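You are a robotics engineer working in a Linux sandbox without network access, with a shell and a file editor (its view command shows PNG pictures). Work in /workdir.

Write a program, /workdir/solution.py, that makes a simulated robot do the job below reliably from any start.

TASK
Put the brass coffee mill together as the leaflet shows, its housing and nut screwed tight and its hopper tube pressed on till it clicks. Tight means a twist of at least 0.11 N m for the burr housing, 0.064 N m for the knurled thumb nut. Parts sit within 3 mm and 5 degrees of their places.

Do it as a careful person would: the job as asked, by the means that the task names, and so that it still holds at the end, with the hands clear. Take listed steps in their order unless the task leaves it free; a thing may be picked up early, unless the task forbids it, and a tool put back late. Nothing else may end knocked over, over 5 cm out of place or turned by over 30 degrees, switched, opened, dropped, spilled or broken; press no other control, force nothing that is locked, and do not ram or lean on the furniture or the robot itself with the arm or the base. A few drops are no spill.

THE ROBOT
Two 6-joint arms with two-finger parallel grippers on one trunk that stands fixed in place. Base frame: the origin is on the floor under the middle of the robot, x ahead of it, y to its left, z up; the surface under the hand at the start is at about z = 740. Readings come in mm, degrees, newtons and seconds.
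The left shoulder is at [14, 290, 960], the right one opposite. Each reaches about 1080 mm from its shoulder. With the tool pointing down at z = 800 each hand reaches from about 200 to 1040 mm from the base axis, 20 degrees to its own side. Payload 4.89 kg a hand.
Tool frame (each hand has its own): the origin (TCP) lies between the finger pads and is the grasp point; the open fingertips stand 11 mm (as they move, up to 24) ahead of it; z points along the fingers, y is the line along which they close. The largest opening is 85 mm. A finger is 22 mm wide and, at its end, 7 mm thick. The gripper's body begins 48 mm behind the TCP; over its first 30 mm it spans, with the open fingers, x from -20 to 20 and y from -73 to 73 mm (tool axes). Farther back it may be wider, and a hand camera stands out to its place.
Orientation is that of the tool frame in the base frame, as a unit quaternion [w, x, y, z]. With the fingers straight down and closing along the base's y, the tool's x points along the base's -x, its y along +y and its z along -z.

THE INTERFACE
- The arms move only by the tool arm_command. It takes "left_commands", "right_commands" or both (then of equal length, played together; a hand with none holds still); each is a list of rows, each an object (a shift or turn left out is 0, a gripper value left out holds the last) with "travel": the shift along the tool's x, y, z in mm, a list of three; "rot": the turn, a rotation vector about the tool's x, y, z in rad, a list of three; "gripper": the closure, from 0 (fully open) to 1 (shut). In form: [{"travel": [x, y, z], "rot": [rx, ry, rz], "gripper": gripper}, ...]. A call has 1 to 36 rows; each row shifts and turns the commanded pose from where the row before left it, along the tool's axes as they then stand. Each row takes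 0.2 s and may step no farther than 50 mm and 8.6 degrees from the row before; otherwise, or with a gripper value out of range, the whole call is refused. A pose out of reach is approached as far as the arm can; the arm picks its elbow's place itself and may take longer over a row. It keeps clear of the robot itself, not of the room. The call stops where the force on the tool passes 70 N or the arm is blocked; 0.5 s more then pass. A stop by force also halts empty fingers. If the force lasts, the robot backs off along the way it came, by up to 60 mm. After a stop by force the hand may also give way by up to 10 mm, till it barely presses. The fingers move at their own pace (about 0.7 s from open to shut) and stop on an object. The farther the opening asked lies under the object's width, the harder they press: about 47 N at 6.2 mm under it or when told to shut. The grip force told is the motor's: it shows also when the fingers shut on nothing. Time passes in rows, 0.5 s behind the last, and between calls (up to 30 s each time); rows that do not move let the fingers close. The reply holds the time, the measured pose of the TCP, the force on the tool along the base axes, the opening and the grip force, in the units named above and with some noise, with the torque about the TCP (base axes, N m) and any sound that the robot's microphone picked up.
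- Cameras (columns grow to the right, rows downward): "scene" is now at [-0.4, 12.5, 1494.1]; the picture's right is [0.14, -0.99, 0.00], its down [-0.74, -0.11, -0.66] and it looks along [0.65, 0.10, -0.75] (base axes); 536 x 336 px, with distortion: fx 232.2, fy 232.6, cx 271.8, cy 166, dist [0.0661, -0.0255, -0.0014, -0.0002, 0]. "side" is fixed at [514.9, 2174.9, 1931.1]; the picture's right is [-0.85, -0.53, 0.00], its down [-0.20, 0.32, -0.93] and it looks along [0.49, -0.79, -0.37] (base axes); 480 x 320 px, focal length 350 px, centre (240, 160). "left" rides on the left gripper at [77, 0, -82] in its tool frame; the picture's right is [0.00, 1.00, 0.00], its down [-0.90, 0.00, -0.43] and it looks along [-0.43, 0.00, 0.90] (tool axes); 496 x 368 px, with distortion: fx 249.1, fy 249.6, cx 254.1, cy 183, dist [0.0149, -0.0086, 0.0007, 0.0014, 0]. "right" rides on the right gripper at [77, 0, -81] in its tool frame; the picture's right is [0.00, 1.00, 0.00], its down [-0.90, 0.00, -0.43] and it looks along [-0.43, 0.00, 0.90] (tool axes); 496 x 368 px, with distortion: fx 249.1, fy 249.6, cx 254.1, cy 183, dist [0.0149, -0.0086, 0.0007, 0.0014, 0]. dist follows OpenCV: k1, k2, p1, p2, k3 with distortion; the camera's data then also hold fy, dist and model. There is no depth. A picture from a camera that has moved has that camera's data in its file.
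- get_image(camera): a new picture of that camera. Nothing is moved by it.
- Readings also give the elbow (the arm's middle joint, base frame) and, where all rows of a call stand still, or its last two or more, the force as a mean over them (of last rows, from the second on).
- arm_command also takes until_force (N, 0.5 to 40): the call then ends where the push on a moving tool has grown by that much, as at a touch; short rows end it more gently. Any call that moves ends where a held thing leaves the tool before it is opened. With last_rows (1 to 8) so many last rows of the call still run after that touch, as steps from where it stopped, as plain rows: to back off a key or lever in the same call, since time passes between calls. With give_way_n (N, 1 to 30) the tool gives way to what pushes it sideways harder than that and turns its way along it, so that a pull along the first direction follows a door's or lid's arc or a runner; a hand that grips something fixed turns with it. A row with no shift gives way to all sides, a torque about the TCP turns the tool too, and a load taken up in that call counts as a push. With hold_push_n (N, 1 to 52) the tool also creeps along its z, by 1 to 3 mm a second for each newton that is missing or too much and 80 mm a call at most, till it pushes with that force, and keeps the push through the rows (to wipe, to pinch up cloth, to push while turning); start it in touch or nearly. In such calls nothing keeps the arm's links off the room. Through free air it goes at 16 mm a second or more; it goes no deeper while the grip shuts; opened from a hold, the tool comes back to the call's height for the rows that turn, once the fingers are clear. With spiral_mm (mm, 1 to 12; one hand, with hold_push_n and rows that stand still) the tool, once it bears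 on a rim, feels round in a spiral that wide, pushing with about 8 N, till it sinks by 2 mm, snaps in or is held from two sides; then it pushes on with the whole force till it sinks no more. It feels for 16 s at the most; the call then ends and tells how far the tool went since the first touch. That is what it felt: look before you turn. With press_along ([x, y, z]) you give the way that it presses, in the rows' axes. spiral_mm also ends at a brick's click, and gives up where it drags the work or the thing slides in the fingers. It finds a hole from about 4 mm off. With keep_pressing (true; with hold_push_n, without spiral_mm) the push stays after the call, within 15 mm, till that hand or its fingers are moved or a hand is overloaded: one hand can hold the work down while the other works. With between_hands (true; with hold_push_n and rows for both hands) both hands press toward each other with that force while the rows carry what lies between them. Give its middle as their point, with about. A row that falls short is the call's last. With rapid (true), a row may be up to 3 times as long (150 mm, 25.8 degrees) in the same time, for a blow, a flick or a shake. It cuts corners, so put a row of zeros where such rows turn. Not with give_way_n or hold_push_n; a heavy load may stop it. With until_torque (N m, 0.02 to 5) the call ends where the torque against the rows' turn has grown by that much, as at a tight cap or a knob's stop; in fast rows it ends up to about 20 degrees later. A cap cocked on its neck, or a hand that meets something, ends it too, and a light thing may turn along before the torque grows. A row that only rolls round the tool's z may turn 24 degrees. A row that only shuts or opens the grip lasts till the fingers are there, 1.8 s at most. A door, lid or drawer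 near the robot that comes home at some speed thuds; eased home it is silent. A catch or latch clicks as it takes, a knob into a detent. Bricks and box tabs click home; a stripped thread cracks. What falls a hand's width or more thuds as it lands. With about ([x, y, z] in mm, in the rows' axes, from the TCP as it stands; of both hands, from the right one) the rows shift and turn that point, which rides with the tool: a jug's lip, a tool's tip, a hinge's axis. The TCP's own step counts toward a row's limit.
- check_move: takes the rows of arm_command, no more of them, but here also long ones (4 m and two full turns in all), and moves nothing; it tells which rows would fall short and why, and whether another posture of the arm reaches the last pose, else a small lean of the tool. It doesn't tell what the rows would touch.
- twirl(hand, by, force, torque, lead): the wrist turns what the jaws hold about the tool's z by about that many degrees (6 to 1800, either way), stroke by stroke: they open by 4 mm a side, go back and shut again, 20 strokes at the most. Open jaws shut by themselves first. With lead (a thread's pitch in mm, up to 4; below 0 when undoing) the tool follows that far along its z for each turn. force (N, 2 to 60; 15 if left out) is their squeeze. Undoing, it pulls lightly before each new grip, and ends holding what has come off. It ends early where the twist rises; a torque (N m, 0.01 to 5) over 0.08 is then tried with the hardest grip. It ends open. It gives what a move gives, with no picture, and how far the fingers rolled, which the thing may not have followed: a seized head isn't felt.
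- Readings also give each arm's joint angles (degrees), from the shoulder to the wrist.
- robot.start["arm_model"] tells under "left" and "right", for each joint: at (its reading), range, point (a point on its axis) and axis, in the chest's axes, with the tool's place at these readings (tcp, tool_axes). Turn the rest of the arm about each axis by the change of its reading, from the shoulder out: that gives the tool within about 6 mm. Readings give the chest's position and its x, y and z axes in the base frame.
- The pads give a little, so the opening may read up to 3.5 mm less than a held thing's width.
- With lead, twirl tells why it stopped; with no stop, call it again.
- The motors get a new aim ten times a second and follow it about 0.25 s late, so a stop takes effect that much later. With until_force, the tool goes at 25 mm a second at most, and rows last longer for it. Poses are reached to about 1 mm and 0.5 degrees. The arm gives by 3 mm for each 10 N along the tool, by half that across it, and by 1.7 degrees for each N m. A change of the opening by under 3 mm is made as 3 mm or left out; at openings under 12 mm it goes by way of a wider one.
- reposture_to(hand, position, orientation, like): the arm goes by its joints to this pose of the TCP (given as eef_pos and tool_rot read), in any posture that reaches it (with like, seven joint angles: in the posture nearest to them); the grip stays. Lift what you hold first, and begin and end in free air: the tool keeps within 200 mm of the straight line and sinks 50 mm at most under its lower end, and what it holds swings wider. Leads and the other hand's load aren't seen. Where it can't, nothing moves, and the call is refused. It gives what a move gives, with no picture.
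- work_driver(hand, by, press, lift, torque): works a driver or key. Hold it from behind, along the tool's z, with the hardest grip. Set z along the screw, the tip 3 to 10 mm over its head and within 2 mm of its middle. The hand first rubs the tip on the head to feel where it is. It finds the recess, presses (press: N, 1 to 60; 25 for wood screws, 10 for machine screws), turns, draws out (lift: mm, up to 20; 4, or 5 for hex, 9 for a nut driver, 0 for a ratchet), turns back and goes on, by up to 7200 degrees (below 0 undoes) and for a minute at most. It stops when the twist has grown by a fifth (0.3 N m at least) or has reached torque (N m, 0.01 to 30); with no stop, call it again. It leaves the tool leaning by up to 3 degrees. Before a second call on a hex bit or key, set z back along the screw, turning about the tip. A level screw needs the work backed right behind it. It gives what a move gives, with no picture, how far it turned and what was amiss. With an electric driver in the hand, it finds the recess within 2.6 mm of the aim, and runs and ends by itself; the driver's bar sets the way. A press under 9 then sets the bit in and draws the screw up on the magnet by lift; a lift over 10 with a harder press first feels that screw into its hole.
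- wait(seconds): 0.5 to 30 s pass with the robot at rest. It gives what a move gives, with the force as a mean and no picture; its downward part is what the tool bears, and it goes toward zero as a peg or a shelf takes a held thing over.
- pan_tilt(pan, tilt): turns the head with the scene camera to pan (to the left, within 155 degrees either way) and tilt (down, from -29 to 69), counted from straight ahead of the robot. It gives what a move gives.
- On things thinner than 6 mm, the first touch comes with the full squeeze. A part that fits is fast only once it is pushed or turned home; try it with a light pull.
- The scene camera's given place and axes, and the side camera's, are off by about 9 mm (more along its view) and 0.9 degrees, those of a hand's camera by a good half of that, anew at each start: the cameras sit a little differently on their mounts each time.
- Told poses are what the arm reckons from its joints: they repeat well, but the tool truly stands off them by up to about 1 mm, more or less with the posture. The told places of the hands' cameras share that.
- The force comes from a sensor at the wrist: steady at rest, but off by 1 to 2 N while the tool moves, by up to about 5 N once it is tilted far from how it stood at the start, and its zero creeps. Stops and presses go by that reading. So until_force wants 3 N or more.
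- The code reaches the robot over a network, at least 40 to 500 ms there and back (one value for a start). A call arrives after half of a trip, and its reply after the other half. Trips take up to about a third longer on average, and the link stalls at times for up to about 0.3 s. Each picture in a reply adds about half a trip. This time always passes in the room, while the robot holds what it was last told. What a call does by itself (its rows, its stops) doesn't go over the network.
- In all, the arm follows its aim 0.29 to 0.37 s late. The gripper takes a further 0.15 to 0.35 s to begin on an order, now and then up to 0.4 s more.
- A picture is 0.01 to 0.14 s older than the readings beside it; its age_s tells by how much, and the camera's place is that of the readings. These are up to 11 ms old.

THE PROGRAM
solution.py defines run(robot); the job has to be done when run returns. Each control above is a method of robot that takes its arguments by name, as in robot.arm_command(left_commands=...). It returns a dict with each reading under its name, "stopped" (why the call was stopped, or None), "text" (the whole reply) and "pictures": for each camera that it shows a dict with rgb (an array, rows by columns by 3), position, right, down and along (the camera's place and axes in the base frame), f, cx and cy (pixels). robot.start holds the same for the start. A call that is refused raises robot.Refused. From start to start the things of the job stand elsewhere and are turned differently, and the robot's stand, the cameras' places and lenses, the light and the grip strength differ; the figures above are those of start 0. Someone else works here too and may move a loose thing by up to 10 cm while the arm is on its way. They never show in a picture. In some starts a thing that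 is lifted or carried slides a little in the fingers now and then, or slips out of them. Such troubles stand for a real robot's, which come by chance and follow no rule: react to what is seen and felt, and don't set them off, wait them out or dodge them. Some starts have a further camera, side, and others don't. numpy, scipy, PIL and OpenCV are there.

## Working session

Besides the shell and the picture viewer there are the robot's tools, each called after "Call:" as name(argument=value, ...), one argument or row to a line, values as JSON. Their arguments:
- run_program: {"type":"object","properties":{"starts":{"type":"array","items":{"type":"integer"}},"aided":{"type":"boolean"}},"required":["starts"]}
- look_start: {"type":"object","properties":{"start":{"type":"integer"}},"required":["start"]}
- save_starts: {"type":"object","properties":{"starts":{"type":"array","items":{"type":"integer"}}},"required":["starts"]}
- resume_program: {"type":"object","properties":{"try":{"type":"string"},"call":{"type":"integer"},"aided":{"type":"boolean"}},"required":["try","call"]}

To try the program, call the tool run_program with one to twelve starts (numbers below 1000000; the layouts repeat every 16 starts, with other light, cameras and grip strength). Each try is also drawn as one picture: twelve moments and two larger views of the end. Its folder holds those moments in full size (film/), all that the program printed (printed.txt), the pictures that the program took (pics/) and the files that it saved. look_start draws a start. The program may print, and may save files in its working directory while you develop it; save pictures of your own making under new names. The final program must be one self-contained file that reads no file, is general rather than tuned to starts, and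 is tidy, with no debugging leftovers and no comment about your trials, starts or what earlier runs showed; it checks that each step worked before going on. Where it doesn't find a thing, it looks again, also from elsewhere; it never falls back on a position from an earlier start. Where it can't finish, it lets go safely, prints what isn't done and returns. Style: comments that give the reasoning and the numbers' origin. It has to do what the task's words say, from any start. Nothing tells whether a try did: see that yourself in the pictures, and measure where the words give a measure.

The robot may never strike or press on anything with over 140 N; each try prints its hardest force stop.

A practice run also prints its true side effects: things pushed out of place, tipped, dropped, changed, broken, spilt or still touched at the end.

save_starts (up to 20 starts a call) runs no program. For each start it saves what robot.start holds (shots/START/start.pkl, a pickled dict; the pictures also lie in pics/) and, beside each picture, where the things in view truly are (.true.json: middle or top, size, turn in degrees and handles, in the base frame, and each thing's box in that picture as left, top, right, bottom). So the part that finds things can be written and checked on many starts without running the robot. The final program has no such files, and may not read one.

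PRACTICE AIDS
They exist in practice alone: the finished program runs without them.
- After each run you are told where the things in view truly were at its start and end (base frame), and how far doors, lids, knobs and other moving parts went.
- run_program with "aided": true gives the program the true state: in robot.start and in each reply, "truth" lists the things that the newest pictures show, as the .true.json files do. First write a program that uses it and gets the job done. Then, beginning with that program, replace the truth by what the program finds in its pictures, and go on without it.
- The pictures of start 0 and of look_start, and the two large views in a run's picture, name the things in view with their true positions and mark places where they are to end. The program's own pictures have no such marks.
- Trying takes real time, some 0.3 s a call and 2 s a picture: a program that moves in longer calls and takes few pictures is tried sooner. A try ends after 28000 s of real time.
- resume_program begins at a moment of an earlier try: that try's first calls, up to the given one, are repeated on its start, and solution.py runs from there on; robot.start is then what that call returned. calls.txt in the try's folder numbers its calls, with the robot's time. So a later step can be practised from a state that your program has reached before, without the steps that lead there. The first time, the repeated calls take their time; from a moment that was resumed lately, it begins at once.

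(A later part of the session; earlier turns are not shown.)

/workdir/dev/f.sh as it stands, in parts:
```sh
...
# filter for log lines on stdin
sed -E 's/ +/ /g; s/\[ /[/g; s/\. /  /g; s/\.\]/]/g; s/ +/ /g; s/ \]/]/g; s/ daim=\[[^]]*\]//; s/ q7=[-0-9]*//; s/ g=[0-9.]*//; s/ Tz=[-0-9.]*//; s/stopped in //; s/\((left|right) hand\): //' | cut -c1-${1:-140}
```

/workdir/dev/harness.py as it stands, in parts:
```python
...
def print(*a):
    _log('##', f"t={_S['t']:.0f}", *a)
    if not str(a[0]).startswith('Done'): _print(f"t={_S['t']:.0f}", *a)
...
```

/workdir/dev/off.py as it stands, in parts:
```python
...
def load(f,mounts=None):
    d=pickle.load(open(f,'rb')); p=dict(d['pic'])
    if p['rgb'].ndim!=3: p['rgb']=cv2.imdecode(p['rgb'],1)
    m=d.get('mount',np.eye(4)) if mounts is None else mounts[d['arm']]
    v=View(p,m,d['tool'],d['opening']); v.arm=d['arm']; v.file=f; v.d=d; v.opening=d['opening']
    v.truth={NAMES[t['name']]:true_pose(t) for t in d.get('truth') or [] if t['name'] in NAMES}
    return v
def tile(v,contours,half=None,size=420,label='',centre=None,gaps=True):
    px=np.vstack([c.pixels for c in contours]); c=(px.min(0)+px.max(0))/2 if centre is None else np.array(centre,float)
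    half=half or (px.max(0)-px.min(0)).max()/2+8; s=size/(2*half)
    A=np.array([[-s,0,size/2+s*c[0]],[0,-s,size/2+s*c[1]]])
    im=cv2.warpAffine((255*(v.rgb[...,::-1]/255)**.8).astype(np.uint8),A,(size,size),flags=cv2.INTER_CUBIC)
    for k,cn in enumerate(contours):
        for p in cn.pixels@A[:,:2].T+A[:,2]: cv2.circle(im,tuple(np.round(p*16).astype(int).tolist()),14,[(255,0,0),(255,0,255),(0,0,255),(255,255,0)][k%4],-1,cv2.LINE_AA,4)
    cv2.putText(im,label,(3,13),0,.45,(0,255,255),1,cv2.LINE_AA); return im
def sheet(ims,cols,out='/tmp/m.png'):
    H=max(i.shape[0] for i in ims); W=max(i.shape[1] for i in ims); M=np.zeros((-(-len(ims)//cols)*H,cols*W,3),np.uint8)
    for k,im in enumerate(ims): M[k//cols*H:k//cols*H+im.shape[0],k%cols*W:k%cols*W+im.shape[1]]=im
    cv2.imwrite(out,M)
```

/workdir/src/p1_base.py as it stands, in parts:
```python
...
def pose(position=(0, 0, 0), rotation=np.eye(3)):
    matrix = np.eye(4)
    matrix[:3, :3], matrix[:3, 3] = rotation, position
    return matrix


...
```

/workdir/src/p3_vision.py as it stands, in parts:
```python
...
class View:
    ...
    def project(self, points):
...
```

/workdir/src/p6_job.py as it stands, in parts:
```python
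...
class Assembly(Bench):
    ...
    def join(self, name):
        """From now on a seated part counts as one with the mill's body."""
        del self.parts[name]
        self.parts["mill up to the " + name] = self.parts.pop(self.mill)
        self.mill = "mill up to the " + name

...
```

View /workdir/runs/030_start8/film.png

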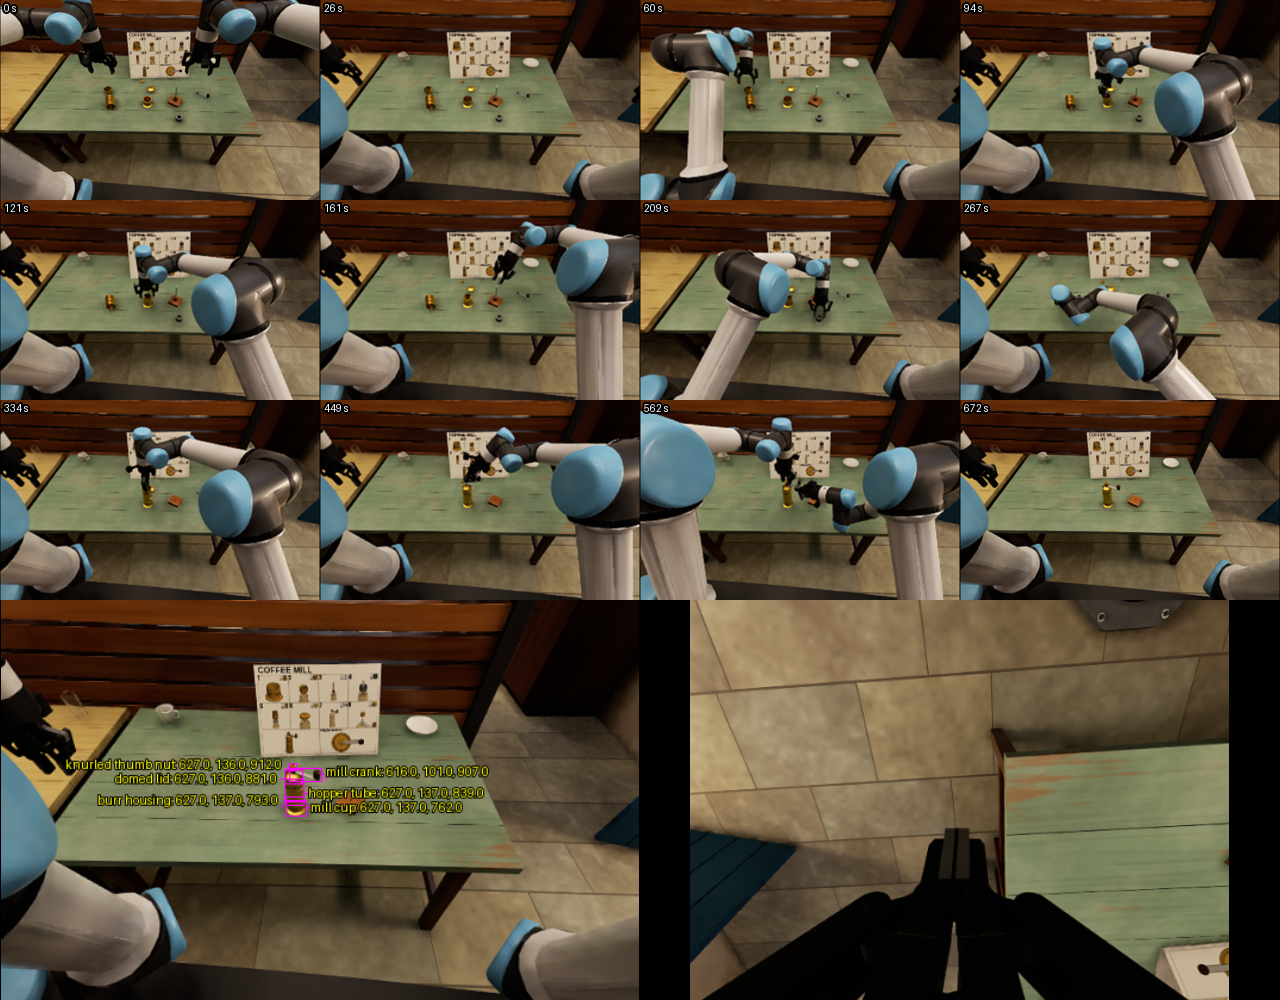

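```bash
cd /workdir; sed -n '/Done: put the lid/,$p' runs/030_start8/log.txt | grep -v "travel<\|centre<" | sed -E 's/ +/ /g; s/\[ /[/g; s/ daim=\[[^]]*\]//; s/ q7=[-0-9]*//; s/ g=[0-9.]*//; s/stopped in //' | cut -c1-130
```

```text
## t=418 Done: put the lid on
v046 reach_for<take crank [732, -210] z740 y-124 t0 sq=11
 fit spot<reach_for crank s=0.86 [752.57 -179.92 739.95] tilt [0. 0.] hd -123.9 moved [2.14 -0.73 -0.05]
c198 t=431.4 r reach_for<take n=1 p=[749.3 -186.2 819.4] yaw=-123.4 w=44.8 F=[-1.4 1.3 -0.2] Tz=-0.18 
c199 t=434.6 r reach_for<take n=11 p=[749.7 -186.3 769.2] yaw=-123.4 w=44.8 F=[-1.2 1.4 0.9] Tz=-0.16 
v047 reach_for<take crank [732, -210] z740 y-124 t0 sq=11
 fit spot<reach_for crank s=0.89 [752.63 -180.17 739.8 ] tilt [0. 0.] hd -123.9 moved [0.06 -0.25 -0.15]
c201 t=436.2 r reach_for<take n=1 p=[749.8 -187.5 769.5] yaw=-124.0 w=44.8 F=[-1.3 1.7 -0.4] Tz=-0.19 
c202 t=438.4 r jaws<take n=1 p=[749.9 -187.5 769.5] yaw=-124.0 w=16.0 F=[-1.34 1.47 -0.46] Tz=-0.18 
c203 t=439.9 r take<fetch n=3 p=[749.4 -186.9 793.6] yaw=-124.0 w=16.0 F=[-1.4 1.5 -1. ] Tz=-0.21 
v048 set_on<run cup [627, 137] z740 y-151 t0; spindle [627, 137] z779 y-165 t0; ring [627, 136] z795 y167 t0; lid [627, 136] z870 
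 inhand crank [-0.56 -0.47 -0.11] tilt 0
 fit spot_load<set_on crank s=0.69 [681.34 83.74 888.73] tilt [0.05 -0.12] hd -78.4 moved [-0.22 -0.02 -1.37]
 fit spot<spot_mill mill up to the lid s=0.53 [626.59 137.39 739.96] tilt [0. 0.] hd 0.0 moved [-0.41 1.57 -0.04]
 fit spot_spindle<set_on ? s=0.61 [625.4 139.17 779. ] tilt [0.69 0.67] hd 11.4 moved [-1.18 1.78 0. ]
v049 set_on<run cup [627, 137] z740 y-151 t0; spindle [627, 137] z779 y-165 t0; ring [627, 136] z795 y167 t0; lid [627, 136] z870 
 inhand crank [-0.75 -0.69 1.2 ] tilt 0
 fit spot_spindle<set_on ? s=0.00 [625.42 136.23 779. ] tilt [-0.06 0.18] hd 12.0 moved [-1.16 -1.16 0. ]
c208 t=450.8 r feed<set_on n=1 p=[629.2 129.5 948.8] yaw=-78.0 w=16.0 F=[-1.3 0. 0. ] Tz=-0.15 
 miss [-0.04 -0.06] lean [1.46 1.43]
c212 t=456.3 r feed<set_on n=7 p=[629.3 129.7 934.7] yaw=-78.0 w=16.0 F=[-0.8 0.7 0.5] Tz=-0.06 
c213 t=457.4 r feed<set_on n=1 p=[629.1 129.8 935. ] yaw=-78.0 w=16.0 F=[-1.2 0.7 -0.8] Tz=-0.1 
 miss [-0.02 -0.09] lean [0.59 0.93]
c216 t=462.5 r feed<set_on n=9 p=[629.4 129.9 922.1] yaw=-77.9 w=16.0 F=[-0.8 0.3 1.3] Tz=-0.08 STOP row 9 (right hand): the force
c217 t=464.2 r jaws<release n=1 p=[629.4 129.9 922.1] yaw=-77.9 w=32.0 F=[-0.74 0.81 0.45] Tz=-0.06 
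v050 set_on<run cup [627, 137] z740 y-151 t0; spindle [627, 136] z779 y-165 t1; ring [627, 136] z795 y167 t0; lid [627, 136] z870 
 fit spot<set_on crank s=0.72 [627.32 135.66 891.2 ] tilt [0.48 0.96] hd -76.1 moved [0.23 -1.91 0.07]
 fit spot_spindle<set_on ? s=0.83 [626.53 135.91 779. ] tilt [-0.06 0.18] hd 12.0 moved [-0.05 -1.48 0. ]
## t=464 Done: put the crank on
v051 reach_for<take nut [788, 154] z740 y152 t0 sq=12
 fit spot<reach_for nut s=0.05 [811.42 195.89 739.98] tilt [0. 0.] hd -0.0 moved [-9.21 -5.54 -0. ]
## t=477 Trying again: the nut is not where it was.
c222 t=478.9 l jaws<release n=1 p=[815.7 207.5 797.8] yaw=-240.0 w=62.8 F=[-0.23 2.55 1.73] Tz=-0.18 
v052 overview<find nut [788, 154] z740 y152 t0 sq=12
v053 overview<find sq=12
 detect nut [788.82 154.29 739.97] tilt [0. 0.] hd 0.0
v054 reach_for<take nut [788, 154] z740 y152 t0 sq=12
 fit spot<reach_for nut s=0.94 [788.81 154.54 739.89] tilt [0. 0.] hd 0.0 moved [-0.02 0.25 -0.08]
c229 t=496.5 l reach_for<take n=1 p=[784. 160. 798.2] yaw=-240.3 w=47.2 F=[0.1 2.1 1.7] Tz=-0.15 
c230 t=498.8 l reach_for<take n=7 p=[783.9 160.7 766.6] yaw=-240.3 w=47.2 F=[-0.8 2.4 1.5] Tz=-0.09 
v055 reach_for<take nut [788, 154] z740 y152 t0 sq=12
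 fit spot<reach_for nut s=0.94 [788.76 154.77 739.73] tilt [0. 0.] hd 0.0 moved [-0.04 0.22 -0.16]
c232 t=500.5 l reach_for<take n=1 p=[783.8 160.7 766.6] yaw=-240.3 w=47.2 F=[-0.9 2.2 1.6] Tz=-0.08 
c233 t=502.1 l jaws<take n=1 p=[783.7 160.7 766.7] yaw=-240.3 w=19.2 F=[-0.7 2.2 1.86] Tz=-0.1 
c234 t=503.6 l take<fetch n=3 p=[783.7 160.7 791.2] yaw=-240.3 w=19.2 F=[-0.2 3. 0.7] Tz=-0.19 
v056 set_on<overhead cup [627, 137] z740 y-151 t0; spindle [627, 136] z779 y-165 t1; ring [627, 136] z795 y167 t0; lid [627, 136] 
 inhand nut [-0.31 0.17 0.91] tilt 1
 fit spot_load<set_on nut s=0.88 [679.28 189.79 904.3 ] tilt [-0.2 0.36] hd -75.2 moved [0.02 -0.01 0.71]
 fit spot<spot_mill mill up to the lid s=0.57 [626.96 135.78 739.65] tilt [0. 0.] hd -0.1 moved [0.37 -1.61 -0.35]
 fit spot_spindle<set_on ? s=0.47 [627.14 136.17 779. ] tilt [0.56 0.15] hd 12.0 moved [0.19 0.38 0. ]
v057 set_on<overhead cup [627, 137] z740 y-151 t0; spindle [627, 136] z779 y-165 t1; ring [627, 136] z795 y167 t0; lid [627, 136] 
 inhand nut [-0.01 -0.84 -0.21] tilt 1
 fit spot_spindle<set_on ? s=0.65 [626.16 136.98 779. ] tilt [0.4 0.23] hd 12.0 moved [-0.8 1.2 0. ]
c239 t=514.7 l feed<set_on n=3 p=[631.3 141. 943.1] yaw=44.5 w=19.2 F=[1. 1.1 1.2] Tz=-0.04 
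 miss [-0.22 0.03] lean [0.9 0.93]
c243 t=519.7 l feed<set_on n=5 p=[633.5 141. 938. ] yaw=44.7 w=19.2 F=[1.4 0.9 1.8] Tz=-0.05 STOP row 5 (left hand): the force on 
c244 t=521.2 l jaws<release n=1 p=[632.4 140.7 937.9] yaw=44.7 w=35.2 F=[1.62 0.96 1.68] Tz=-0.06 
v058 set_on<overhead cup [627, 137] z740 y-150 t0; spindle [627, 136] z779 y-165 t1; ring [626, 136] z795 y168 t0; lid [627, 136] 
 fit spot<set_on nut s=0.88 [627.33 135.71 911.67] tilt [0.7 0.85] hd -75.1 moved [-0.34 -0.18 -0.09]
 fit spot_spindle<set_on ? s=0.78 [628.58 135.5 779. ] tilt [-0.1 -0.11] hd 12.0 moved [1.63 -0.28 0. ]
c248 t=534.9 r fit_nut<run n=10 p=[586.9 67.7 915.1] yaw=58.6 w=0.0 F=[-2.5 3. 0.1] Tz=-0.49 
v059 reach_for<fit_nut cup [627, 137] z740 y-150 t0; spindle [627, 136] z779 y-165 t1; ring [626, 136] z795 y168 t0; lid [627, 136
 fit spot<reach_for nut s=0.71 [627.48 135.62 911.57] tilt [0. 0.] hd 0.0 moved [0.16 -0.09 -0.1 ]
c251 t=540.8 l reach_for<fit_nut n=1 p=[626.5 135.4 971.6] yaw=29.7 w=47.2 F=[0. 2.1 0. ] Tz=0.03 
c252 t=543.1 l reach_for<fit_nut n=7 p=[626.6 135.6 938.9] yaw=29.7 w=47.2 F=[0.1 1. 0.7] Tz=0.03 
v060 reach_for<fit_nut cup [627, 137] z740 y-150 t0; spindle [627, 136] z779 y-165 t1; ring [626, 136] z795 y168 t0; lid [627, 136
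 fit spot<reach_for nut s=0.71 [627.68 135.85 911.54] tilt [0. 0.] hd 0.0 moved [0.19 0.22 -0.03]
c254 t=544.7 l reach_for<fit_nut n=1 p=[626.6 135.6 939. ] yaw=29.7 w=47.2 F=[0.2 1. 0.4] Tz=0.03 
c255 t=547.2 l spin<screw n=8 p=[626.7 136.4 938.8] yaw=-214.7 w=47.2 F=[-0.5 1.3 0.38] Tz=0.0 
c256 t=549.5 l jaws<screw n=1 p=[626.7 136.4 938.9] yaw=-214.2 w=19.5 F=[-0.49 1.62 0.74] Tz=0.01 
c257 t=551.0 l bear<screw n=3 p=[626.9 136.4 938.8] yaw=-214.2 w=19.2 F=[-0.76 1.87 4.92] Tz=0.02 
c258 t=555.1 l spin<screw n=16 p=[626.9 135.9 937.7] yaw=-154.3 w=19.2 F=[-0.2 0.9 4.9] Tz=0.03 
c259 t=556.2 l ease<screw n=1 p=[626.9 135.9 937.7] yaw=-154.3 w=19.2 F=[0.2 0.8 0.6] Tz=0.01 
c260 t=557.9 l jaws<screw n=1 p=[626.9 135.9 937.7] yaw=-154.3 w=35.5 F=[0.25 0.85 0.14] Tz=0.02 
c261 t=562.4 l spin<screw n=18 p=[626.6 136.4 937.4] yaw=-214.6 w=35.5 F=[-0.49 1.6 0.26] Tz=0.02 
c262 t=563.9 l jaws<screw n=1 p=[626.6 136.4 937.4] yaw=-214.6 w=19.5 F=[-0.86 1.98 0.37] Tz=0.02 
c263 t=565.4 l bear<screw n=3 p=[626.7 136.3 937.3] yaw=-214.6 w=19.5 F=[-1.38 2.2 4.59] Tz=0.02 
c264 t=569.5 l spin<screw n=16 p=[626.7 135.9 936.4] yaw=-154.3 w=19.5 F=[-0.7 1.2 3.9] Tz=0.0 
c265 t=570.6 l ease<screw n=1 p=[626.7 135.8 936.4] yaw=-154.5 w=19.5 F=[0. 1.1 0.9] Tz=0.0 
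c266 t=572.1 l jaws<screw n=1 p=[626.7 135.8 936.4] yaw=-154.5 w=34.8 F=[-0.18 1.06 0.3 ] Tz=0.0 
c267 t=576.6 l spin<screw n=18 p=[626.5 136.4 936.3] yaw=-214.8 w=34.8 F=[-0.13 1.18 0.75] Tz=0.0 
c268 t=578.5 l jaws<screw n=1 p=[626.5 136.3 936.3] yaw=-214.9 w=20.0 F=[-0.09 1.38 0.73] Tz=-0.01 
c269 t=580.0 l bear<screw n=3 p=[626.7 136.2 936.3] yaw=-214.9 w=20.0 F=[-0.39 1.54 4.9 ] Tz=0.0 
c270 t=584.1 l spin<screw n=16 p=[626.5 136. 935.1] yaw=-154.6 w=20.0 F=[-0.4 1.5 5.1] Tz=0.02 
c271 t=585.2 l ease<screw n=1 p=[626.5 136. 935.1] yaw=-154.6 w=20.0 F=[-0.2 1.6 1.1] Tz=0.01 
c272 t=586.7 l jaws<screw n=1 p=[626.6 136.1 935.1] yaw=-154.6 w=35.2 F=[0.01 1.85 0.05] Tz=0.01 
c273 t=591.2 l spin<screw n=18 p=[626.5 136.2 934.6] yaw=-214.7 w=35.2 F=[-0.13 1.36 0.23] Tz=0.02 
c274 t=592.7 l jaws<screw n=1 p=[626.5 136.2 934.6] yaw=-214.8 w=19.5 F=[0.01 1.27 0.34] Tz=0.01 
c275 t=594.2 l bear<screw n=3 p=[626.6 136.2 934.6] yaw=-214.8 w=19.5 F=[-0.45 1.57 4.52] Tz=0.0 
c276 t=598.7 l spin<screw n=16 p=[626.4 135.8 933.6] yaw=-154.5 w=19.2 F=[0.1 1.5 4.4] Tz=0.02 
c277 t=599.8 l ease<screw n=1 p=[626.4 135.7 933.6] yaw=-154.6 w=19.2 F=[0.1 1.5 0.7] Tz=0.01 
c278 t=601.3 l jaws<screw n=1 p=[626.3 136.1 933.6] yaw=-154.6 w=35.5 F=[0.08 1.49 0.46] Tz=0.02 
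c279 t=605.8 l spin<screw n=18 p=[626.6 136.1 933.3] yaw=-214.6 w=35.5 F=[-0.32 1.3 0.46] Tz=0.01 
c280 t=607.3 l jaws<screw n=1 p=[626.6 136.1 933.4] yaw=-214.6 w=19.5 F=[-0.3 1.18 0.77] Tz=0.02 
c281 t=608.8 l bear<screw n=3 p=[626.8 136. 933.3] yaw=-214.6 w=19.5 F=[-0.48 1.28 4.87] Tz=0.01 
c282 t=612.9 l spin<screw n=16 p=[626.4 136.1 931.9] yaw=-154.2 w=19.2 F=[0.6 0.8 4.6] Tz=0.04 
c283 t=614.0 l ease<screw n=1 p=[626.6 135.9 931.9] yaw=-154.3 w=19.2 F=[-0.3 1.2 0.9] Tz=0.01 
c284 t=615.5 l jaws<screw n=1 p=[626.6 135.9 931.9] yaw=-154.3 w=35.5 F=[-0.39 1.55 0.6 ] Tz=0.01 
c285 t=620.0 l spin<screw n=18 p=[626.2 136.3 931.7] yaw=-214.7 w=35.5 F=[-0.14 1.36 0.39] Tz=0.0 
c286 t=621.5 l jaws<screw n=1 p=[626.2 136.3 931.8] yaw=-214.8 w=20.0 F=[-0.07 1.42 0.52] Tz=0.01 
c287 t=623.0 l bear<screw n=3 p=[626.3 136.2 931.7] yaw=-214.8 w=20.0 F=[-0.61 1.62 4.71] Tz=0.0 
c288 t=627.0 l spin<screw n=16 p=[626.7 135.9 930.9] yaw=-154.5 w=20.0 F=[-0.1 1.6 4.9] Tz=0.03 
c289 t=628.1 l ease<screw n=1 p=[626.4 135.7 930.9] yaw=-154.5 w=20.0 F=[-0.1 1.3 0.3] Tz=0.02 
c290 t=629.8 l jaws<screw n=1 p=[626.4 135.7 930.9] yaw=-154.5 w=35.2 F=[-0.2 1.36 0.12] Tz=0.01 
c291 t=634.3 l spin<screw n=18 p=[626.4 136.3 930.5] yaw=-214.6 w=34.8 F=[0.26 1.34 -0.17] Tz=0.02 
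c292 t=636.0 l jaws<screw n=1 p=[626.4 136.3 930.6] yaw=-214.7 w=19.5 F=[0.21 1.26 -0.16] Tz=0.01 
c293 t=637.5 l bear<screw n=3 p=[626.5 136.2 930.5] yaw=-214.7 w=19.5 F=[-0.16 1.32 3.98] Tz=0.0 
c294 t=642.9 l spin<screw n=16 p=[627. 136.1 929.4] yaw=-154.8 w=19.5 F=[-1. 1.1 4.7] Tz=0.02 
c295 t=644.0 l ease<screw n=1 p=[627. 136. 929.5] yaw=-154.8 w=19.5 F=[-0.7 1. 1.1] Tz=0.01 
c296 t=645.5 l jaws<screw n=1 p=[627. 136. 929.5] yaw=-154.8 w=34.8 F=[-0.76 1.18 0.49] Tz=0.02 
c297 t=650.0 l spin<screw n=18 p=[626.5 136.5 929.2] yaw=-214.3 w=34.8 F=[0.02 0.98 0.16] Tz=0.01 
c298 t=651.9 l jaws<screw n=1 p=[626.5 136.5 929.2] yaw=-214.4 w=19.2 F=[0.1 1.1 0.06] Tz=0.03 
c299 t=653.4 l bear<screw n=3 p=[626.7 136.5 929.1] yaw=-214.4 w=19.2 F=[-0.21 1.18 4.18] Tz=0.02 
c300 t=655.6 l spin<screw n=16 p=[627.2 136.3 928.9] yaw=49.2 w=19.2 F=[0.2 1.3 -0.3] Tz=0.02 STOP row 7 (left hand): the torque g
c301 t=657.1 l bear<screw n=3 p=[627.2 136. 928.9] yaw=48.9 w=19.2 F=[-0.38 1.81 6.06] Tz=0.03 
c302 t=659.3 l spin<screw n=10 p=[627.4 135.8 929. ] yaw=38.2 w=19.2 F=[0.4 1.4 0.9] Tz=0.04 STOP row 7 (left hand): the torque gr
c303 t=660.8 l jaws<screw n=1 p=[627.4 135.8 929. ] yaw=38.2 w=35.5 F=[0.08 1.61 0.41] Tz=0.0 
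v061 screw<fit_nut cup [627, 137] z740 y-150 t0; spindle [627, 136] z779 y160 t1; ring [626, 136] z795 y168 t0; lid [627, 136] z87
 fit spot<spot_mill mill up to the lid s=0.49 [627.64 136.74 739.77] tilt [0. 0.] hd -0.0 moved [0.68 0.95 -0.23]
 proud nut -1.5
## t=661 Done: screw the thumb nut on
mount left [-4.28 2.51 -2.96] [-0.16 0.13 -0.05]
mount right [6.11 1.92 -7.7 ] [-0.26 -0.28 -0.1 ]
## t=672 end cpu 21 calls 306
```

```bash
cd /workdir && cat > dev/tr.sh <<'E'
#!/bin/bash
# tr.sh dir pattern before after [width]
grep -m1 -B${3:-12} -A${4:-0} "$2" /workdir/runs/$1/log.txt | python3 -c "
import sys,re
keep='${6:-}'
for l in sys.stdin:
    l=re.sub(r' +',' ',l.rstrip()); l=re.sub(r' daim=\[[^]]*\]| q7=\S*| g=\S*| Tz=\S*|stopped in |\((left|right) hand\): |<[a-z_]+| hd \S*','',l)
    l=re.sub(r'(\d\.\d)\d',r'\1',l); l=l.replace('[ ','[').replace('. ',' ').replace('.]',']').replace(' ]',']')
    l=re.sub(r'STOP (row \d+)?.*(force|torque|left the|leaves|block).*?( HEARD.*)?$',r'STOP \2\3',l)
    if l[0]=='v' and keep: l=l[:5]+' '.join(re.findall('(?:'+keep+r') \[[^;]*',l))
    print(l[:${5:-130}])
"
E
chmod +x dev/tr.sh; dev/tr.sh 030_start5 "Trying" 12 0 130 spindle; echo; dev/tr.sh 030_start1 "Trying" 32 0 130 "ring|spindle|cup"; echo; dev/tr.sh 030_start8 "Trying" 12 5 130 lid; echo; dev/tr.sh 030_start3 "Trying again: the lid" 12 5 130 lid
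```

```text
 fit spot_load spindle s=0.5 [622.3 -70.0 816.2] tilt [-0.2 0.1] moved [0.2 -0.4 -3.2]
 fit spot mill up to the housing s=0.7 [621.2 -144.5 740.0] tilt [0 0] moved [-0.2 -0.0 0.0]
c79 t=184.9 l travel n=12 p=[621.6 -138.2 915.9] yaw=89.8 w=8.7 F=[-0.2 -1.3 -1.8]
c80 t=186.9 l feed n=5 p=[621.5 -138.5 896] yaw=89.7 w=8.7 F=[-0.3 -0.5 -2]
c81 t=188.2 l centre n=1 p=[621.7 -137.6 895.6] yaw=89.8 w=8.7 F=[-0.2 -0.9 -1.8]
c82 t=189.4 l centre n=1 p=[621.7 -137.6 895.6] yaw=89.8 w=8.7 F=[-0.2 -1 -1.7]
c83 t=190.6 l centre n=1 p=[621.4 -136.7 895.1] yaw=89.6 w=8.7 F=[-0.6 -0.5 -1.9]
 miss [0.6 -0.8] lean [-0.2 0.6]
c84 t=193.6 l feed n=10 p=[621.3 -137 876.9] yaw=89.6 w=8.7 F=[-0.3 -0.6 -1.8]
c85 t=195.2 l jaws n=1 p=[621.3 -137 877] yaw=89.6 w=24.9 F=[-0.3 -0.5 -1.1]
v019 spindle [624, -145] z778 y-15 t3
 fit spot spindle s=0.1 [621.3 -136.1 776.1] tilt [-0.2 0.6] moved [0.7 7.9 0.0]
## t=195 Trying again: the spindle is not where it was.

## t=219 Done: put the spindle in
c104 t=224.6 l travel n=23 p=[426.7 559.2 1058.5] yaw=0.5 w=24.8 F=[0.2 -0.4 0.2]
c105 t=229.8 r travel n=22 p=[679.7 -64.8 812.1] yaw=-29.7 w=66.3 F=[-0.2 -2.1 0.6]
v023 ring [672, -62] z740 y77 t0 sq=-41
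 fit spot ring s=0.8 [672.4 -61.8 739.6] tilt [0 0] moved [-1.1 -0.7 -0.2]
c107 t=231.1 r reach_for n=1 p=[678.7 -64.6 811.9] yaw=-29.8 w=66.3 F=[0.1 -2 0.3]
c108 t=233.4 r reach_for n=7 p=[679.1 -65.3 780.5] yaw=-29.8 w=66.3 F=[-0.4 -2.3 0.3]
v024 ring [672, -62] z740 y77 t0 sq=-41
 fit spot ring s=0.8 [672.6 -62 739.5] tilt [0 0] moved [0.2 -0.1 -0.1]
c110 t=234.7 r reach_for n=1 p=[679 -65.4 780.5] yaw=-29.8 w=66.3 F=[-0.2 -2.3 0]
c111 t=237.2 r jaws n=1 p=[679.2 -65.4 780.6] yaw=-29.8 w=38.3 F=[-0.1 -2.1 0.1]
c112 t=238.7 r take n=3 p=[678.9 -65.3 805.8] yaw=-29.8 w=38.3 F=[-0.3 -1.5 -1.4]
c113 t=241.8 r travel n=11 p=[657.2 -57.4 862] yaw=-44.7 w=38.0 F=[0.2 -1.8 -1.1]
v025 cup [599, 2] z740 y121 t0 spindle [599, 2] z779 y-133 t0 ring [653, -52] z818 y61 t2
 inhand ring [0.6 -0.1 -1.8] tilt 2
 fit spot_load ring s=0.6 [652.6 -51.7 817.9] tilt [0.3 -0.5] moved [0.1 0.0 -2.9]
 fit spot mill up to the housing s=0.7 [598.8 2.1 739.8] tilt [0 0] moved [0.2 0.8 -0.1]
 fit spot_spindle ? s=0.5 [598.3 0.4 779] tilt [-0.6 0.3] moved [-0.4 -1.7 0]
c115 t=246.4 r travel n=16 p=[603.8 -4 965.9] yaw=-44.7 w=38.0 F=[-0.2 -2.3 -0.5]
v026 cup [599, 2] z740 y121 t0 spindle [599, 2] z779 y-133 t0 ring [600, 1] z919 y60 t4
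 inhand ring [0.9 -0.5 -1.8] tilt 4
 fit spot_spindle ? s=0.5 [599.0 2.4 779] tilt [0.1 0.1] moved [0.2 0.3 0]
c117 t=247.8 r feed n=1 p=[604 -3.9 964.5] yaw=-44.7 w=38.0 F=[0.2 -1.9 -0.7]
c118 t=248.8 r centre n=1 p=[604 -3.9 964.3] yaw=-44.7 w=38.0 F=[-0.3 -2.2 -0.8]
 miss [-0.0 0.1] lean [0.8 -0.5]
c119 t=253.0 r feed n=17 p=[604.4 -3.3 932.1] yaw=-44.7 w=38.0 F=[0 -2.4 -0.4]
c120 t=257.1 r feed n=16 p=[604.1 -3.4 856.2] yaw=-44.7 w=38.0 F=[-0.1 -2.1 -0.7]
c121 t=258.1 r centre n=1 p=[603.2 -3.3 857] yaw=-44.7 w=38.0 F=[0.2 -2 -1.1]
c122 t=259.2 r centre n=1 p=[603.2 -3.1 856.8] yaw=-44.6 w=38.0 F=[0.2 -2 -1]
c123 t=260.5 r centre n=1 p=[603.6 -3.1 857] yaw=-44.6 w=27.7 F=[-0.2 -2.1 0.3] STOP left the
 miss [-0.4 0.0] lean [-0.1 -0.9]
c124 t=261.8 r feed n=10 p=[603.6 -3.3 856.9] yaw=-44.7 w=8.9 F=[0 -2.6 1] STOP force
## t=262 Trying again: the ring is not in the fingers.

c159 t=349.8 r travel n=25 p=[430.9 -560.2 1060.6] yaw=-0.0 w=42.0 F=[0.0 0.2 0.4]
c160 t=355.1 l travel n=22 p=[752 127.4 809.1] yaw=-89.8 w=78.8 F=[-1.2 0.3 -1.2]
v036 lid [750, 133] z740 y141 t0 sq=10
 fit spot lid s=0.8 [750.4 133.0 740.0] tilt [0 0] moved [0.0 0.9 0.1]
c162 t=356.7 l reach_for n=1 p=[752.1 128 809.8] yaw=-89.8 w=78.8 F=[-1.1 0.1 -1.1]
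c163 t=359.2 l reach_for n=8 p=[752.2 128.2 772.3] yaw=-89.8 w=78.8 F=[-0.7 0.2 -0.2]
v037 lid [750, 133] z740 y141 t0 sq=10
 fit spot lid s=0.7 [750.7 132.9 740.1] tilt [0 0] moved [0.2 -0.1 0.0]
c165 t=360.8 l reach_for n=1 p=[752.3 128.1 772.4] yaw=-89.8 w=78.8 F=[-0.8 0.2 -0.1]
c166 t=363.5 l jaws n=1 p=[752.8 128.2 772.6] yaw=-89.8 w=50.5 F=[-0.9 0.1 -0.1]
c167 t=365.0 l take n=3 p=[752.1 128.3 797.8] yaw=-89.8 w=50.5 F=[-0.2 0 -1.8]
c168 t=366.9 l travel n=17 p=[751.6 128.4 903] yaw=-89.9 w=28.5 F=[-0.6 -0.1 -1.1] STOP left the
## t=367 Trying again: the lid is not in the fingers.
c169 t=368.4 l jaws n=1 p=[751.6 128.4 903] yaw=-89.8 w=44.5 F=[-0.9 0 -1.3]
c170 t=373.9 l travel n=23 p=[721.7 88.9 1039.9] yaw=-0.1 w=84.8 F=[0.6 1.4 -0.0]
v038 lid [759, 132] z740 y139 t0 sq=10
c172 t=376.7 l travel n=7 p=[682.1 168.2 1040] yaw=-0.1 w=84.8 F=[-0.2 1.0 -0.1]
v039 lid [759, 132] z740 y139 t0

## t=345 Done: press the hopper tube on
c176 t=351.3 r travel n=23 p=[429.7 -559.8 1060.8] yaw=-0.1 w=42.9 F=[-0.3 -0.3 -0.2]
c177 t=356.5 l travel n=22 p=[690.2 91.6 808.3] yaw=30.2 w=79.5 F=[2.2 3.1 0.9]
v042 lid [686, 90] z740 y-143 t0 sq=-1
 fit spot lid s=0.8 [688.1 90.6 739.6] tilt [0 0] moved [1.6 1.6 -0.2]
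c179 t=357.9 l reach_for n=1 p=[692.1 93.2 807.8] yaw=30.2 w=79.5 F=[1.6 3.2 0.9]
c180 t=360.3 l reach_for n=8 p=[691.6 93.3 770.7] yaw=30.2 w=79.5 F=[2.1 3.1 0.7]
v043 lid [686, 90] z740 y-143 t0 sq=-1
 fit spot lid s=0.7 [687.9 90.5 739.6] tilt [0 0] moved [-0.2 -0.1 -0.0]
c182 t=362.9 l jaws n=1 p=[691.6 93.3 770.7] yaw=30.2 w=50.5 F=[1.8 3.1 1.0]
c183 t=364.3 l take n=3 p=[691.8 92.9 795.6] yaw=30.2 w=50.2 F=[1.3 2.8 0.2]
c184 t=365.1 l travel n=21 p=[691.8 93.2 801] yaw=30.2 w=0.0 F=[1.5 2.9 -0.3] STOP left the
## t=365 Trying again: the lid is not in the fingers.
c185 t=366.5 l jaws n=1 p=[691.8 93.2 801.1] yaw=30.2 w=15.8 F=[1.5 2.8 -0.3]
c186 t=371.2 l travel n=19 p=[660.7 52.9 1040] yaw=-0.2 w=85.1 F=[0.5 0.4 0.6]
v044 lid [688, 90] z740 y-142 t0 sq=-1
c188 t=373.6 l travel n=7 p=[621.5 132.8 1040.1] yaw=-0.2 w=85.1 F=[-0.2 0.3 0.2]
v045 lid [688, 90] z740 y-142 t0 sq=-1
```

```bash
cd /workdir && for d in runs/030*; do echo $d; grep -E "inhand|fit spot_load|jaws<take" $d/log.txt | sed -E 's/.* w=([0-9.]*) g=([0-9.]*).*/\nw=\1 g=\2/; s/.*fit spot_load.* s=([0-9.]*).* tilt (\[[^]]*\]).*moved (.*)/ fit \1 \2 \3/; s/ +inhand//' | tr '\n' ' ' | sed -E 's/ +/ /g; s/(\.[0-9])[0-9]/\1/g; s/w=/\nw=/g'; echo; done
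```

```text
runs/030_start1
 
w=50.8 g=46.9 
w=50.2 g=47.6 housing [-0.0 0.1 -2.3] tilt 5 fit 0.6 [-0.4 -1.1] [-0.0 0.0 -2.7 ] 
w=8.9 g=48.2 spindle [-0.0 0.0 0.9] tilt 0 fit 0.6 [-0.0 -0.1] [-0.3 0.1 -3.1 ] 
w=38.3 g=46.8 ring [ 0.6 -0.1 -1.8] tilt 2 fit 0.6 [ 0.3 -0.5 ] [ 0.1 0.0 -2.9] ring [ 0.9 -0.5 -1.8] tilt 4 
runs/030_start3
 
w=50.8 g=43.1 
w=50.2 g=43.5 housing [ 0.0 -1.9 -1.2] tilt 0 fit 0.7 [-0.2 0.2] [ 0.0 0.2 -0.3] 
w=8.9 g=43.8 spindle [-0.1 -1.5 0.1 ] tilt 0 fit 0.5 [0.2 0.1] [ 0.1 -0.1 0. ] 
w=39.6 g=43.9 ring [ 0.2 -1.9 0.0] tilt 0 fit 0.6 [ 0.0 -0.0] [-0.0 0.2 -0.3] ring [-0.0 -1.9 0.0] tilt 0 
w=50.8 g=43.2 
w=50.2 g=43.5 tube [-0.0 -2.4 -0.4] tilt 1 fit 0.7 [ 0.2 -0.1] [ 0.2 -0.4 0.3] tube [ 0.0 -1.0 -0.2] tilt 1 
w=50.5 g=42.1 
w=50.5 g=42.3 lid [-0.5 -1.6 -0.0] tilt 0 fit 0.7 [-0.0 0.2] [ 0.1 0.1 -0.0] lid [-0.0 -2.0 0.6] tilt 0 
w=15.8 g=43.8 crank [-0.5 -0.9 0.6] tilt 0 fit 0.7 [-0.3 0.0] [-0.3 -0.0 -0.6] crank [-0.1 -1.1 -0.7] tilt 2 
w=20.1 g=43.7 nut [ 0.3 -0.6 -0.4] tilt 0 fit 0.8 [-0.0 0.5] [0.1 0.6 2.6] nut [-0.6 -1.9 -1.9] tilt 0 
w=22.8 g=43.9 
w=22.8 g=44.1 
runs/030_start5
 
w=50.4 g=42.4 housing [1.0 0.6 0.3] tilt 0 fit 0.8 [ 0.2 -0.2] [0.1 0.2 0.4] 
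w=8.7 g=42.4 spindle [0.7 0.6 0.4] tilt 0 fit 0.5 [-0.2 0.1] [ 0.2 -0.4 -3.2] 
runs/030_start8
 
w=50.8 g=42.4 housing [-0.5 -0.2 -0.5] tilt 0 fit 0.7 [-0.5 0.6] [-0.0 -0.3 0.3] 
w=8.8 g=43.4 spindle [-0.1 -0.6 -0.0] tilt 0 fit 0.5 [0.2 0.0] [ 0.0 0.8 -3.2] 
w=39.5 g=42.6 ring [ 0.0 -0.2 -0.5] tilt 1 fit 0.6 [ 0.0 -0.2] [ 0.2 0.2 -1.2] ring [ 0. -0.7 1.5] tilt 1 
w=50.8 g=41.8 
w=50.0 g=42.3 tube [-0.4 -0.7 -0.6] tilt 0 fit 0.8 [0.3 0.2] [ 0.0 -0.2 -0.3] tube [-0.2 -0.3 -0.5] tilt 0 
w=50.5 g=43.1 
w=50.8 g=42.7 lid [ 0.5 0.3 -1.3] tilt 2 fit 0.7 [ 0.1 -0.3] [ 0.8 0.2 -1.7] lid [-0.7 -0.0 0.5] tilt 2 
w=16.0 g=42.8 crank [-0.5 -0.4 -0.1] tilt 0 fit 0.6 [ 0.0 -0.1] [-0.2 -0.0 -1.3] crank [-0.7 -0.6 1.2 ] tilt 0 
w=19.2 g=42.9 nut [-0.3 0.1 0.9] tilt 1 fit 0.8 [-0.2 0.3] [ 0.0 -0.0 0.7] nut [-0.0 -0.8 -0.2] tilt 1 
```

```bash
cd /workdir && dev/tr.sh 030_start3 "Done: put the crank" 0 30 120 "nut|spindle" | grep -v centre; echo ...;  dev/tr.sh 030_start3 "nut does not go" 4 62 120 "nut" | grep -v "centre\|travel n=.*[0-9]\]$"
```

```text
## t=456 Done: put the crank on
c236 t=461.9 r travel n=21 p=[428.7 -560 1058] yaw=-0.2 w=32.0 F=[-0.2 -0.4 -0.3]
c237 t=467.9 l travel n=26 p=[918.7 130.3 798.3] yaw=-240.0 w=47.2 F=[1.5 -1.9 -0.9]
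v057 nut [924, 125] z740 y69 t0 sq=-2
 fit spot nut s=0.9 [923.0 126.7 739.8] tilt [0 0] moved [1.1 4.0 -0.1]
c239 t=469.2 l reach_for n=1 p=[920.2 134.6 798.4] yaw=-240.0 w=47.2 F=[0.6 -2.2 -1.2]
c240 t=471.4 l reach_for n=7 p=[920 134.5 767.1] yaw=-240.0 w=47.2 F=[0.9 -2 -1.2]
v058 nut [924, 125] z740 y69 t0 sq=-2
 fit spot nut s=0.9 [922.8 126.6 739.6] tilt [0 0] moved [-0.2 -0.0 -0.1]
c242 t=472.8 l reach_for n=1 p=[920 134.5 767] yaw=-240.0 w=47.2 F=[0.9 -1.9 -1.2]
c243 t=475.0 l jaws n=1 p=[919.1 134 767.2] yaw=-240.0 w=20.1 F=[1.0 -1.9 -1.4]
c244 t=476.4 l take n=3 p=[919.4 134.1 791.7] yaw=-240.0 w=20.1 F=[0.2 -2 -2.7]
c245 t=482.1 l travel n=24 p=[656.8 -11.4 932.5] yaw=-254.7 w=20.1 F=[0.9 -1.1 -1.6]
v059 spindle [677, -92] z779 y-92 t1 nut [659, -20] z905 y55 t0 sq=-2
 inhand nut [0.3 -0.6 -0.4] tilt 0
 fit spot_load nut s=0.8 [658.6 -18.7 907.6] tilt [-0.0 0.5] moved [0.1 0.6 2.6]
 fit spot mill up to the lid s=0.6 [677.5 -91.2 739.7] tilt [0 0] moved [0.7 0.6 -0.2]
 fit spot_spindle ? s=0.4 [677.7 -90.7 779] tilt [0.4 0.2] moved [0.1 0.4 0]
c247 t=485.4 l travel n=10 p=[677.6 -83.7 954.3] yaw=-254.6 w=20.1 F=[1.5 -1.1 -1.3]
v060 spindle [677, -92] z779 y-92 t1 nut [679, -93] z927 y55 t0 sq=-2
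 inhand nut [-0.6 -1.9 -1.9] tilt 0
 fit spot_spindle ? s=0.5 [678.4 -89.9 779] tilt [0.2 0.2] moved [0.9 1.2 0]
c249 t=487.1 l feed n=3 p=[678.5 -82.6 942.4] yaw=-254.7 w=20.1 F=[0.9 -1.3 -0.9]
 miss [-0.4 -0.1] lean [-2.1 1.7]
c253 t=491.8 l feed n=5 p=[677.7 -82.1 938.5] yaw=-254.7 w=20.1 F=[0.4 -1.3 -0.3] STOP force
c254 t=492.8 l feed n=1 p=[677.8 -82.3 941.4] yaw=-254.7 w=20.1 F=[1.1 -1.2 -4.4]
c255 t=493.8 l feed n=1 p=[677.6 -83.3 942.9] yaw=-254.7 w=20.1 F=[1.6 -0.6 -1.3]
...
 miss [0.1 0.1] lean [0.4 -0.5]
c327 t=575.9 l feed n=5 p=[677.1 -83.8 939] yaw=-254.8 w=20.1 F=[-0.2 -0.6 -0.9] STOP force
c328 t=576.9 l feed n=1 p=[677.9 -84.1 943.1] yaw=-254.9 w=20.1 F=[0.8 -1 -2.1]
## t=577 Trying again: the nut does not go in.
c329 t=580.6 l travel n=23 p=[685.7 65.1 959.8] yaw=45.3 w=0.0 F=[2 2.2 0.4] STOP left the HEARD thud
## t=581 Trying again: the nut is not in the fingers.
c330 t=582.1 l jaws n=1 p=[685.7 65.1 959.8] yaw=45.3 w=15.8 F=[1.8 2.3 0.6]
v061 
v062 
 detect nut [898.9 96.9 749.4] tilt [-88.4 -16.6]
v063 nut [896, 107] z737 y101 t90 sq=-2
 fit spot nut s=0.3 [897.4 107.4 749.4] tilt [-88.5 -15.9] moved [-1.4 10.4 0]
c337 t=595.1 l reach_for n=1 p=[894.3 118 805.3] yaw=-79.8 w=47.2 F=[0.7 -0.9 -1]
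c338 t=597.5 l reach_for n=8 p=[894.1 118.4 769.2] yaw=-79.8 w=47.2 F=[1.1 -1 -1]
v064 nut [896, 107] z737 y101 t90 sq=-2
 fit spot nut s=0.2 [897.8 103.8 749.4] tilt [-88.7 -15.1] moved [0.3 -3.6 -0]
## t=598 Trying again: the nut is not where it was.
c340 t=599.5 l jaws n=1 p=[894.1 118.5 769.5] yaw=-79.8 w=63.4 F=[1.2 -0.9 -0.8]
v065 nut [896, 107] z737 y101 t90 sq=-2
v066 
 detect nut [905.0 99.6 749.5] tilt [-87.7 -19.8]
v067 nut [896, 107] z737 y101 t90 sq=-2
 fit spot nut s=0.3 [896.6 107.8 749.5] tilt [-87.5 -20.7] moved [-8.4 8.2 -0.0]
c347 t=614.6 l reach_for n=1 p=[893.2 118.5 805.5] yaw=-76.6 w=47.2 F=[1.6 -1 -1]
c348 t=617.0 l reach_for n=8 p=[893.5 118.5 768.9] yaw=-76.7 w=47.2 F=[0.7 -0.6 -0.4]
v068 nut [896, 107] z737 y101 t90 sq=-2
 fit spot nut s=0.2 [893.7 104.7 749.4] tilt [-87.5 -21.0] moved [-2.8 -3.1 -0.0]
## t=617 Trying again: the nut is not where it was.
c350 t=618.8 l jaws n=1 p=[893.4 118.5 768.8] yaw=-76.7 w=63.4 F=[0.7 -0.6 -0.4]
v069 nut [896, 107] z737 y101 t90 sq=-2
v070 
 detect nut [889.2 103.0 749.5] tilt [-57.7 69.0]
v071 nut [896, 107] z737 y101 t90 sq=-2
 fit spot nut s=0.3 [891.5 101.1 749.5] tilt [-58.0 68.7] moved [2.3 -1.8 0.0]
c357 t=633.0 l reach_for n=1 p=[890.1 100.9 805.8] yaw=40.2 w=47.2 F=[-1.3 -1.7 0.2]
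c358 t=635.5 l reach_for n=8 p=[890.2 100.5 768.5] yaw=40.2 w=47.2 F=[-0.7 -1.4 0.8]
v072 nut [896, 107] z737 y101 t90 sq=-2
 fit spot nut s=0.3 [890.8 104.6 749.5] tilt [-56.8 69.7] moved [-0.7 3.4 -0.0]
c360 t=636.8 l reach_for n=1 p=[889.4 103.7 769.1] yaw=39.1 w=47.2 F=[-1.1 -2.1 0.7]
c361 t=638.4 l jaws n=1 p=[889.4 103.7 768.9] yaw=39.3 w=22.8 F=[-0.9 -1.9 0.7]
## t=638 Trying again: the nut is not in the fingers.
c362 t=639.8 l jaws n=1 p=[889.3 103.7 768.9] yaw=39.3 w=39.3 F=[-0.9 -1.9 0.6]
v073 
v074 
 detect nut [891.1 105.8 749.4] tilt [-58.6 68.2]
v075 nut [895, 107] z737 y101 t90 sq=-2
 fit spot nut s=0.3 [889.8 100.5 749.5] tilt [-58.9 68.0] moved [-1.3 -5.2 0.0]
c369 t=654.1 l reach_for n=1 p=[888.2 99.5 805.9] yaw=41.1 w=47.2 F=[-0.3 -1.6 0.4]
c370 t=656.5 l reach_for n=8 p=[888.2 99.6 768.5] yaw=41.1 w=47.2 F=[-0.6 -1.3 0.4]
v076 nut [895, 107] z737 y101 t90 sq=-2
 fit spot nut s=0.3 [890.1 104.8 749.6] tilt [-58.6 68.2] moved [0.3 4.3 0.0]
c372 t=657.9 l reach_for n=1 p=[888.5 104 768.5] yaw=40.5 w=47.2 F=[-0.5 -1.7 0.3]
c373 t=659.5 l jaws n=1 p=[888.5 104 768.6] yaw=40.5 w=22.8 F=[-0.7 -1.8 0.4]
## t=660 Trying again: the nut is not in the fingers.
```

```bash
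cd /workdir && cat > dev/zm.py <<'E'
# zm.py cols size spec... ; spec = dir:num:x,y,z:halfmm  (crop round a base point)
exec(open('/workdir/dev/off.py').read())
ims=[]
class E: pixels=np.array([[-99,-99.]])
for sp in sys.argv[3:]:
    d,ns,p,h=sp.split(':'); p=np.array(p.split(','),float)
    for n in ns.split(','):
        v=load(glob.glob(f'/workdir/runs/{d}/v{int(n):03d}_*')[0]); dist=norm(v.pose[:3,3]-p)
        ims.append(tile(v,[E],float(h)*250/dist,int(sys.argv[2]),f'{d[-7:]} {n} d={dist:.0f}',v.project(p)))
sheet(ims,int(sys.argv[1]))
E
python3 dev/zm.py 5 250 030_start3:61,62,63,64,71,72:896,107,750:25 030_start8:59,61:627,136,912:25 030_start1:27,28:599,2,810:50
```

```text
(no output)
```

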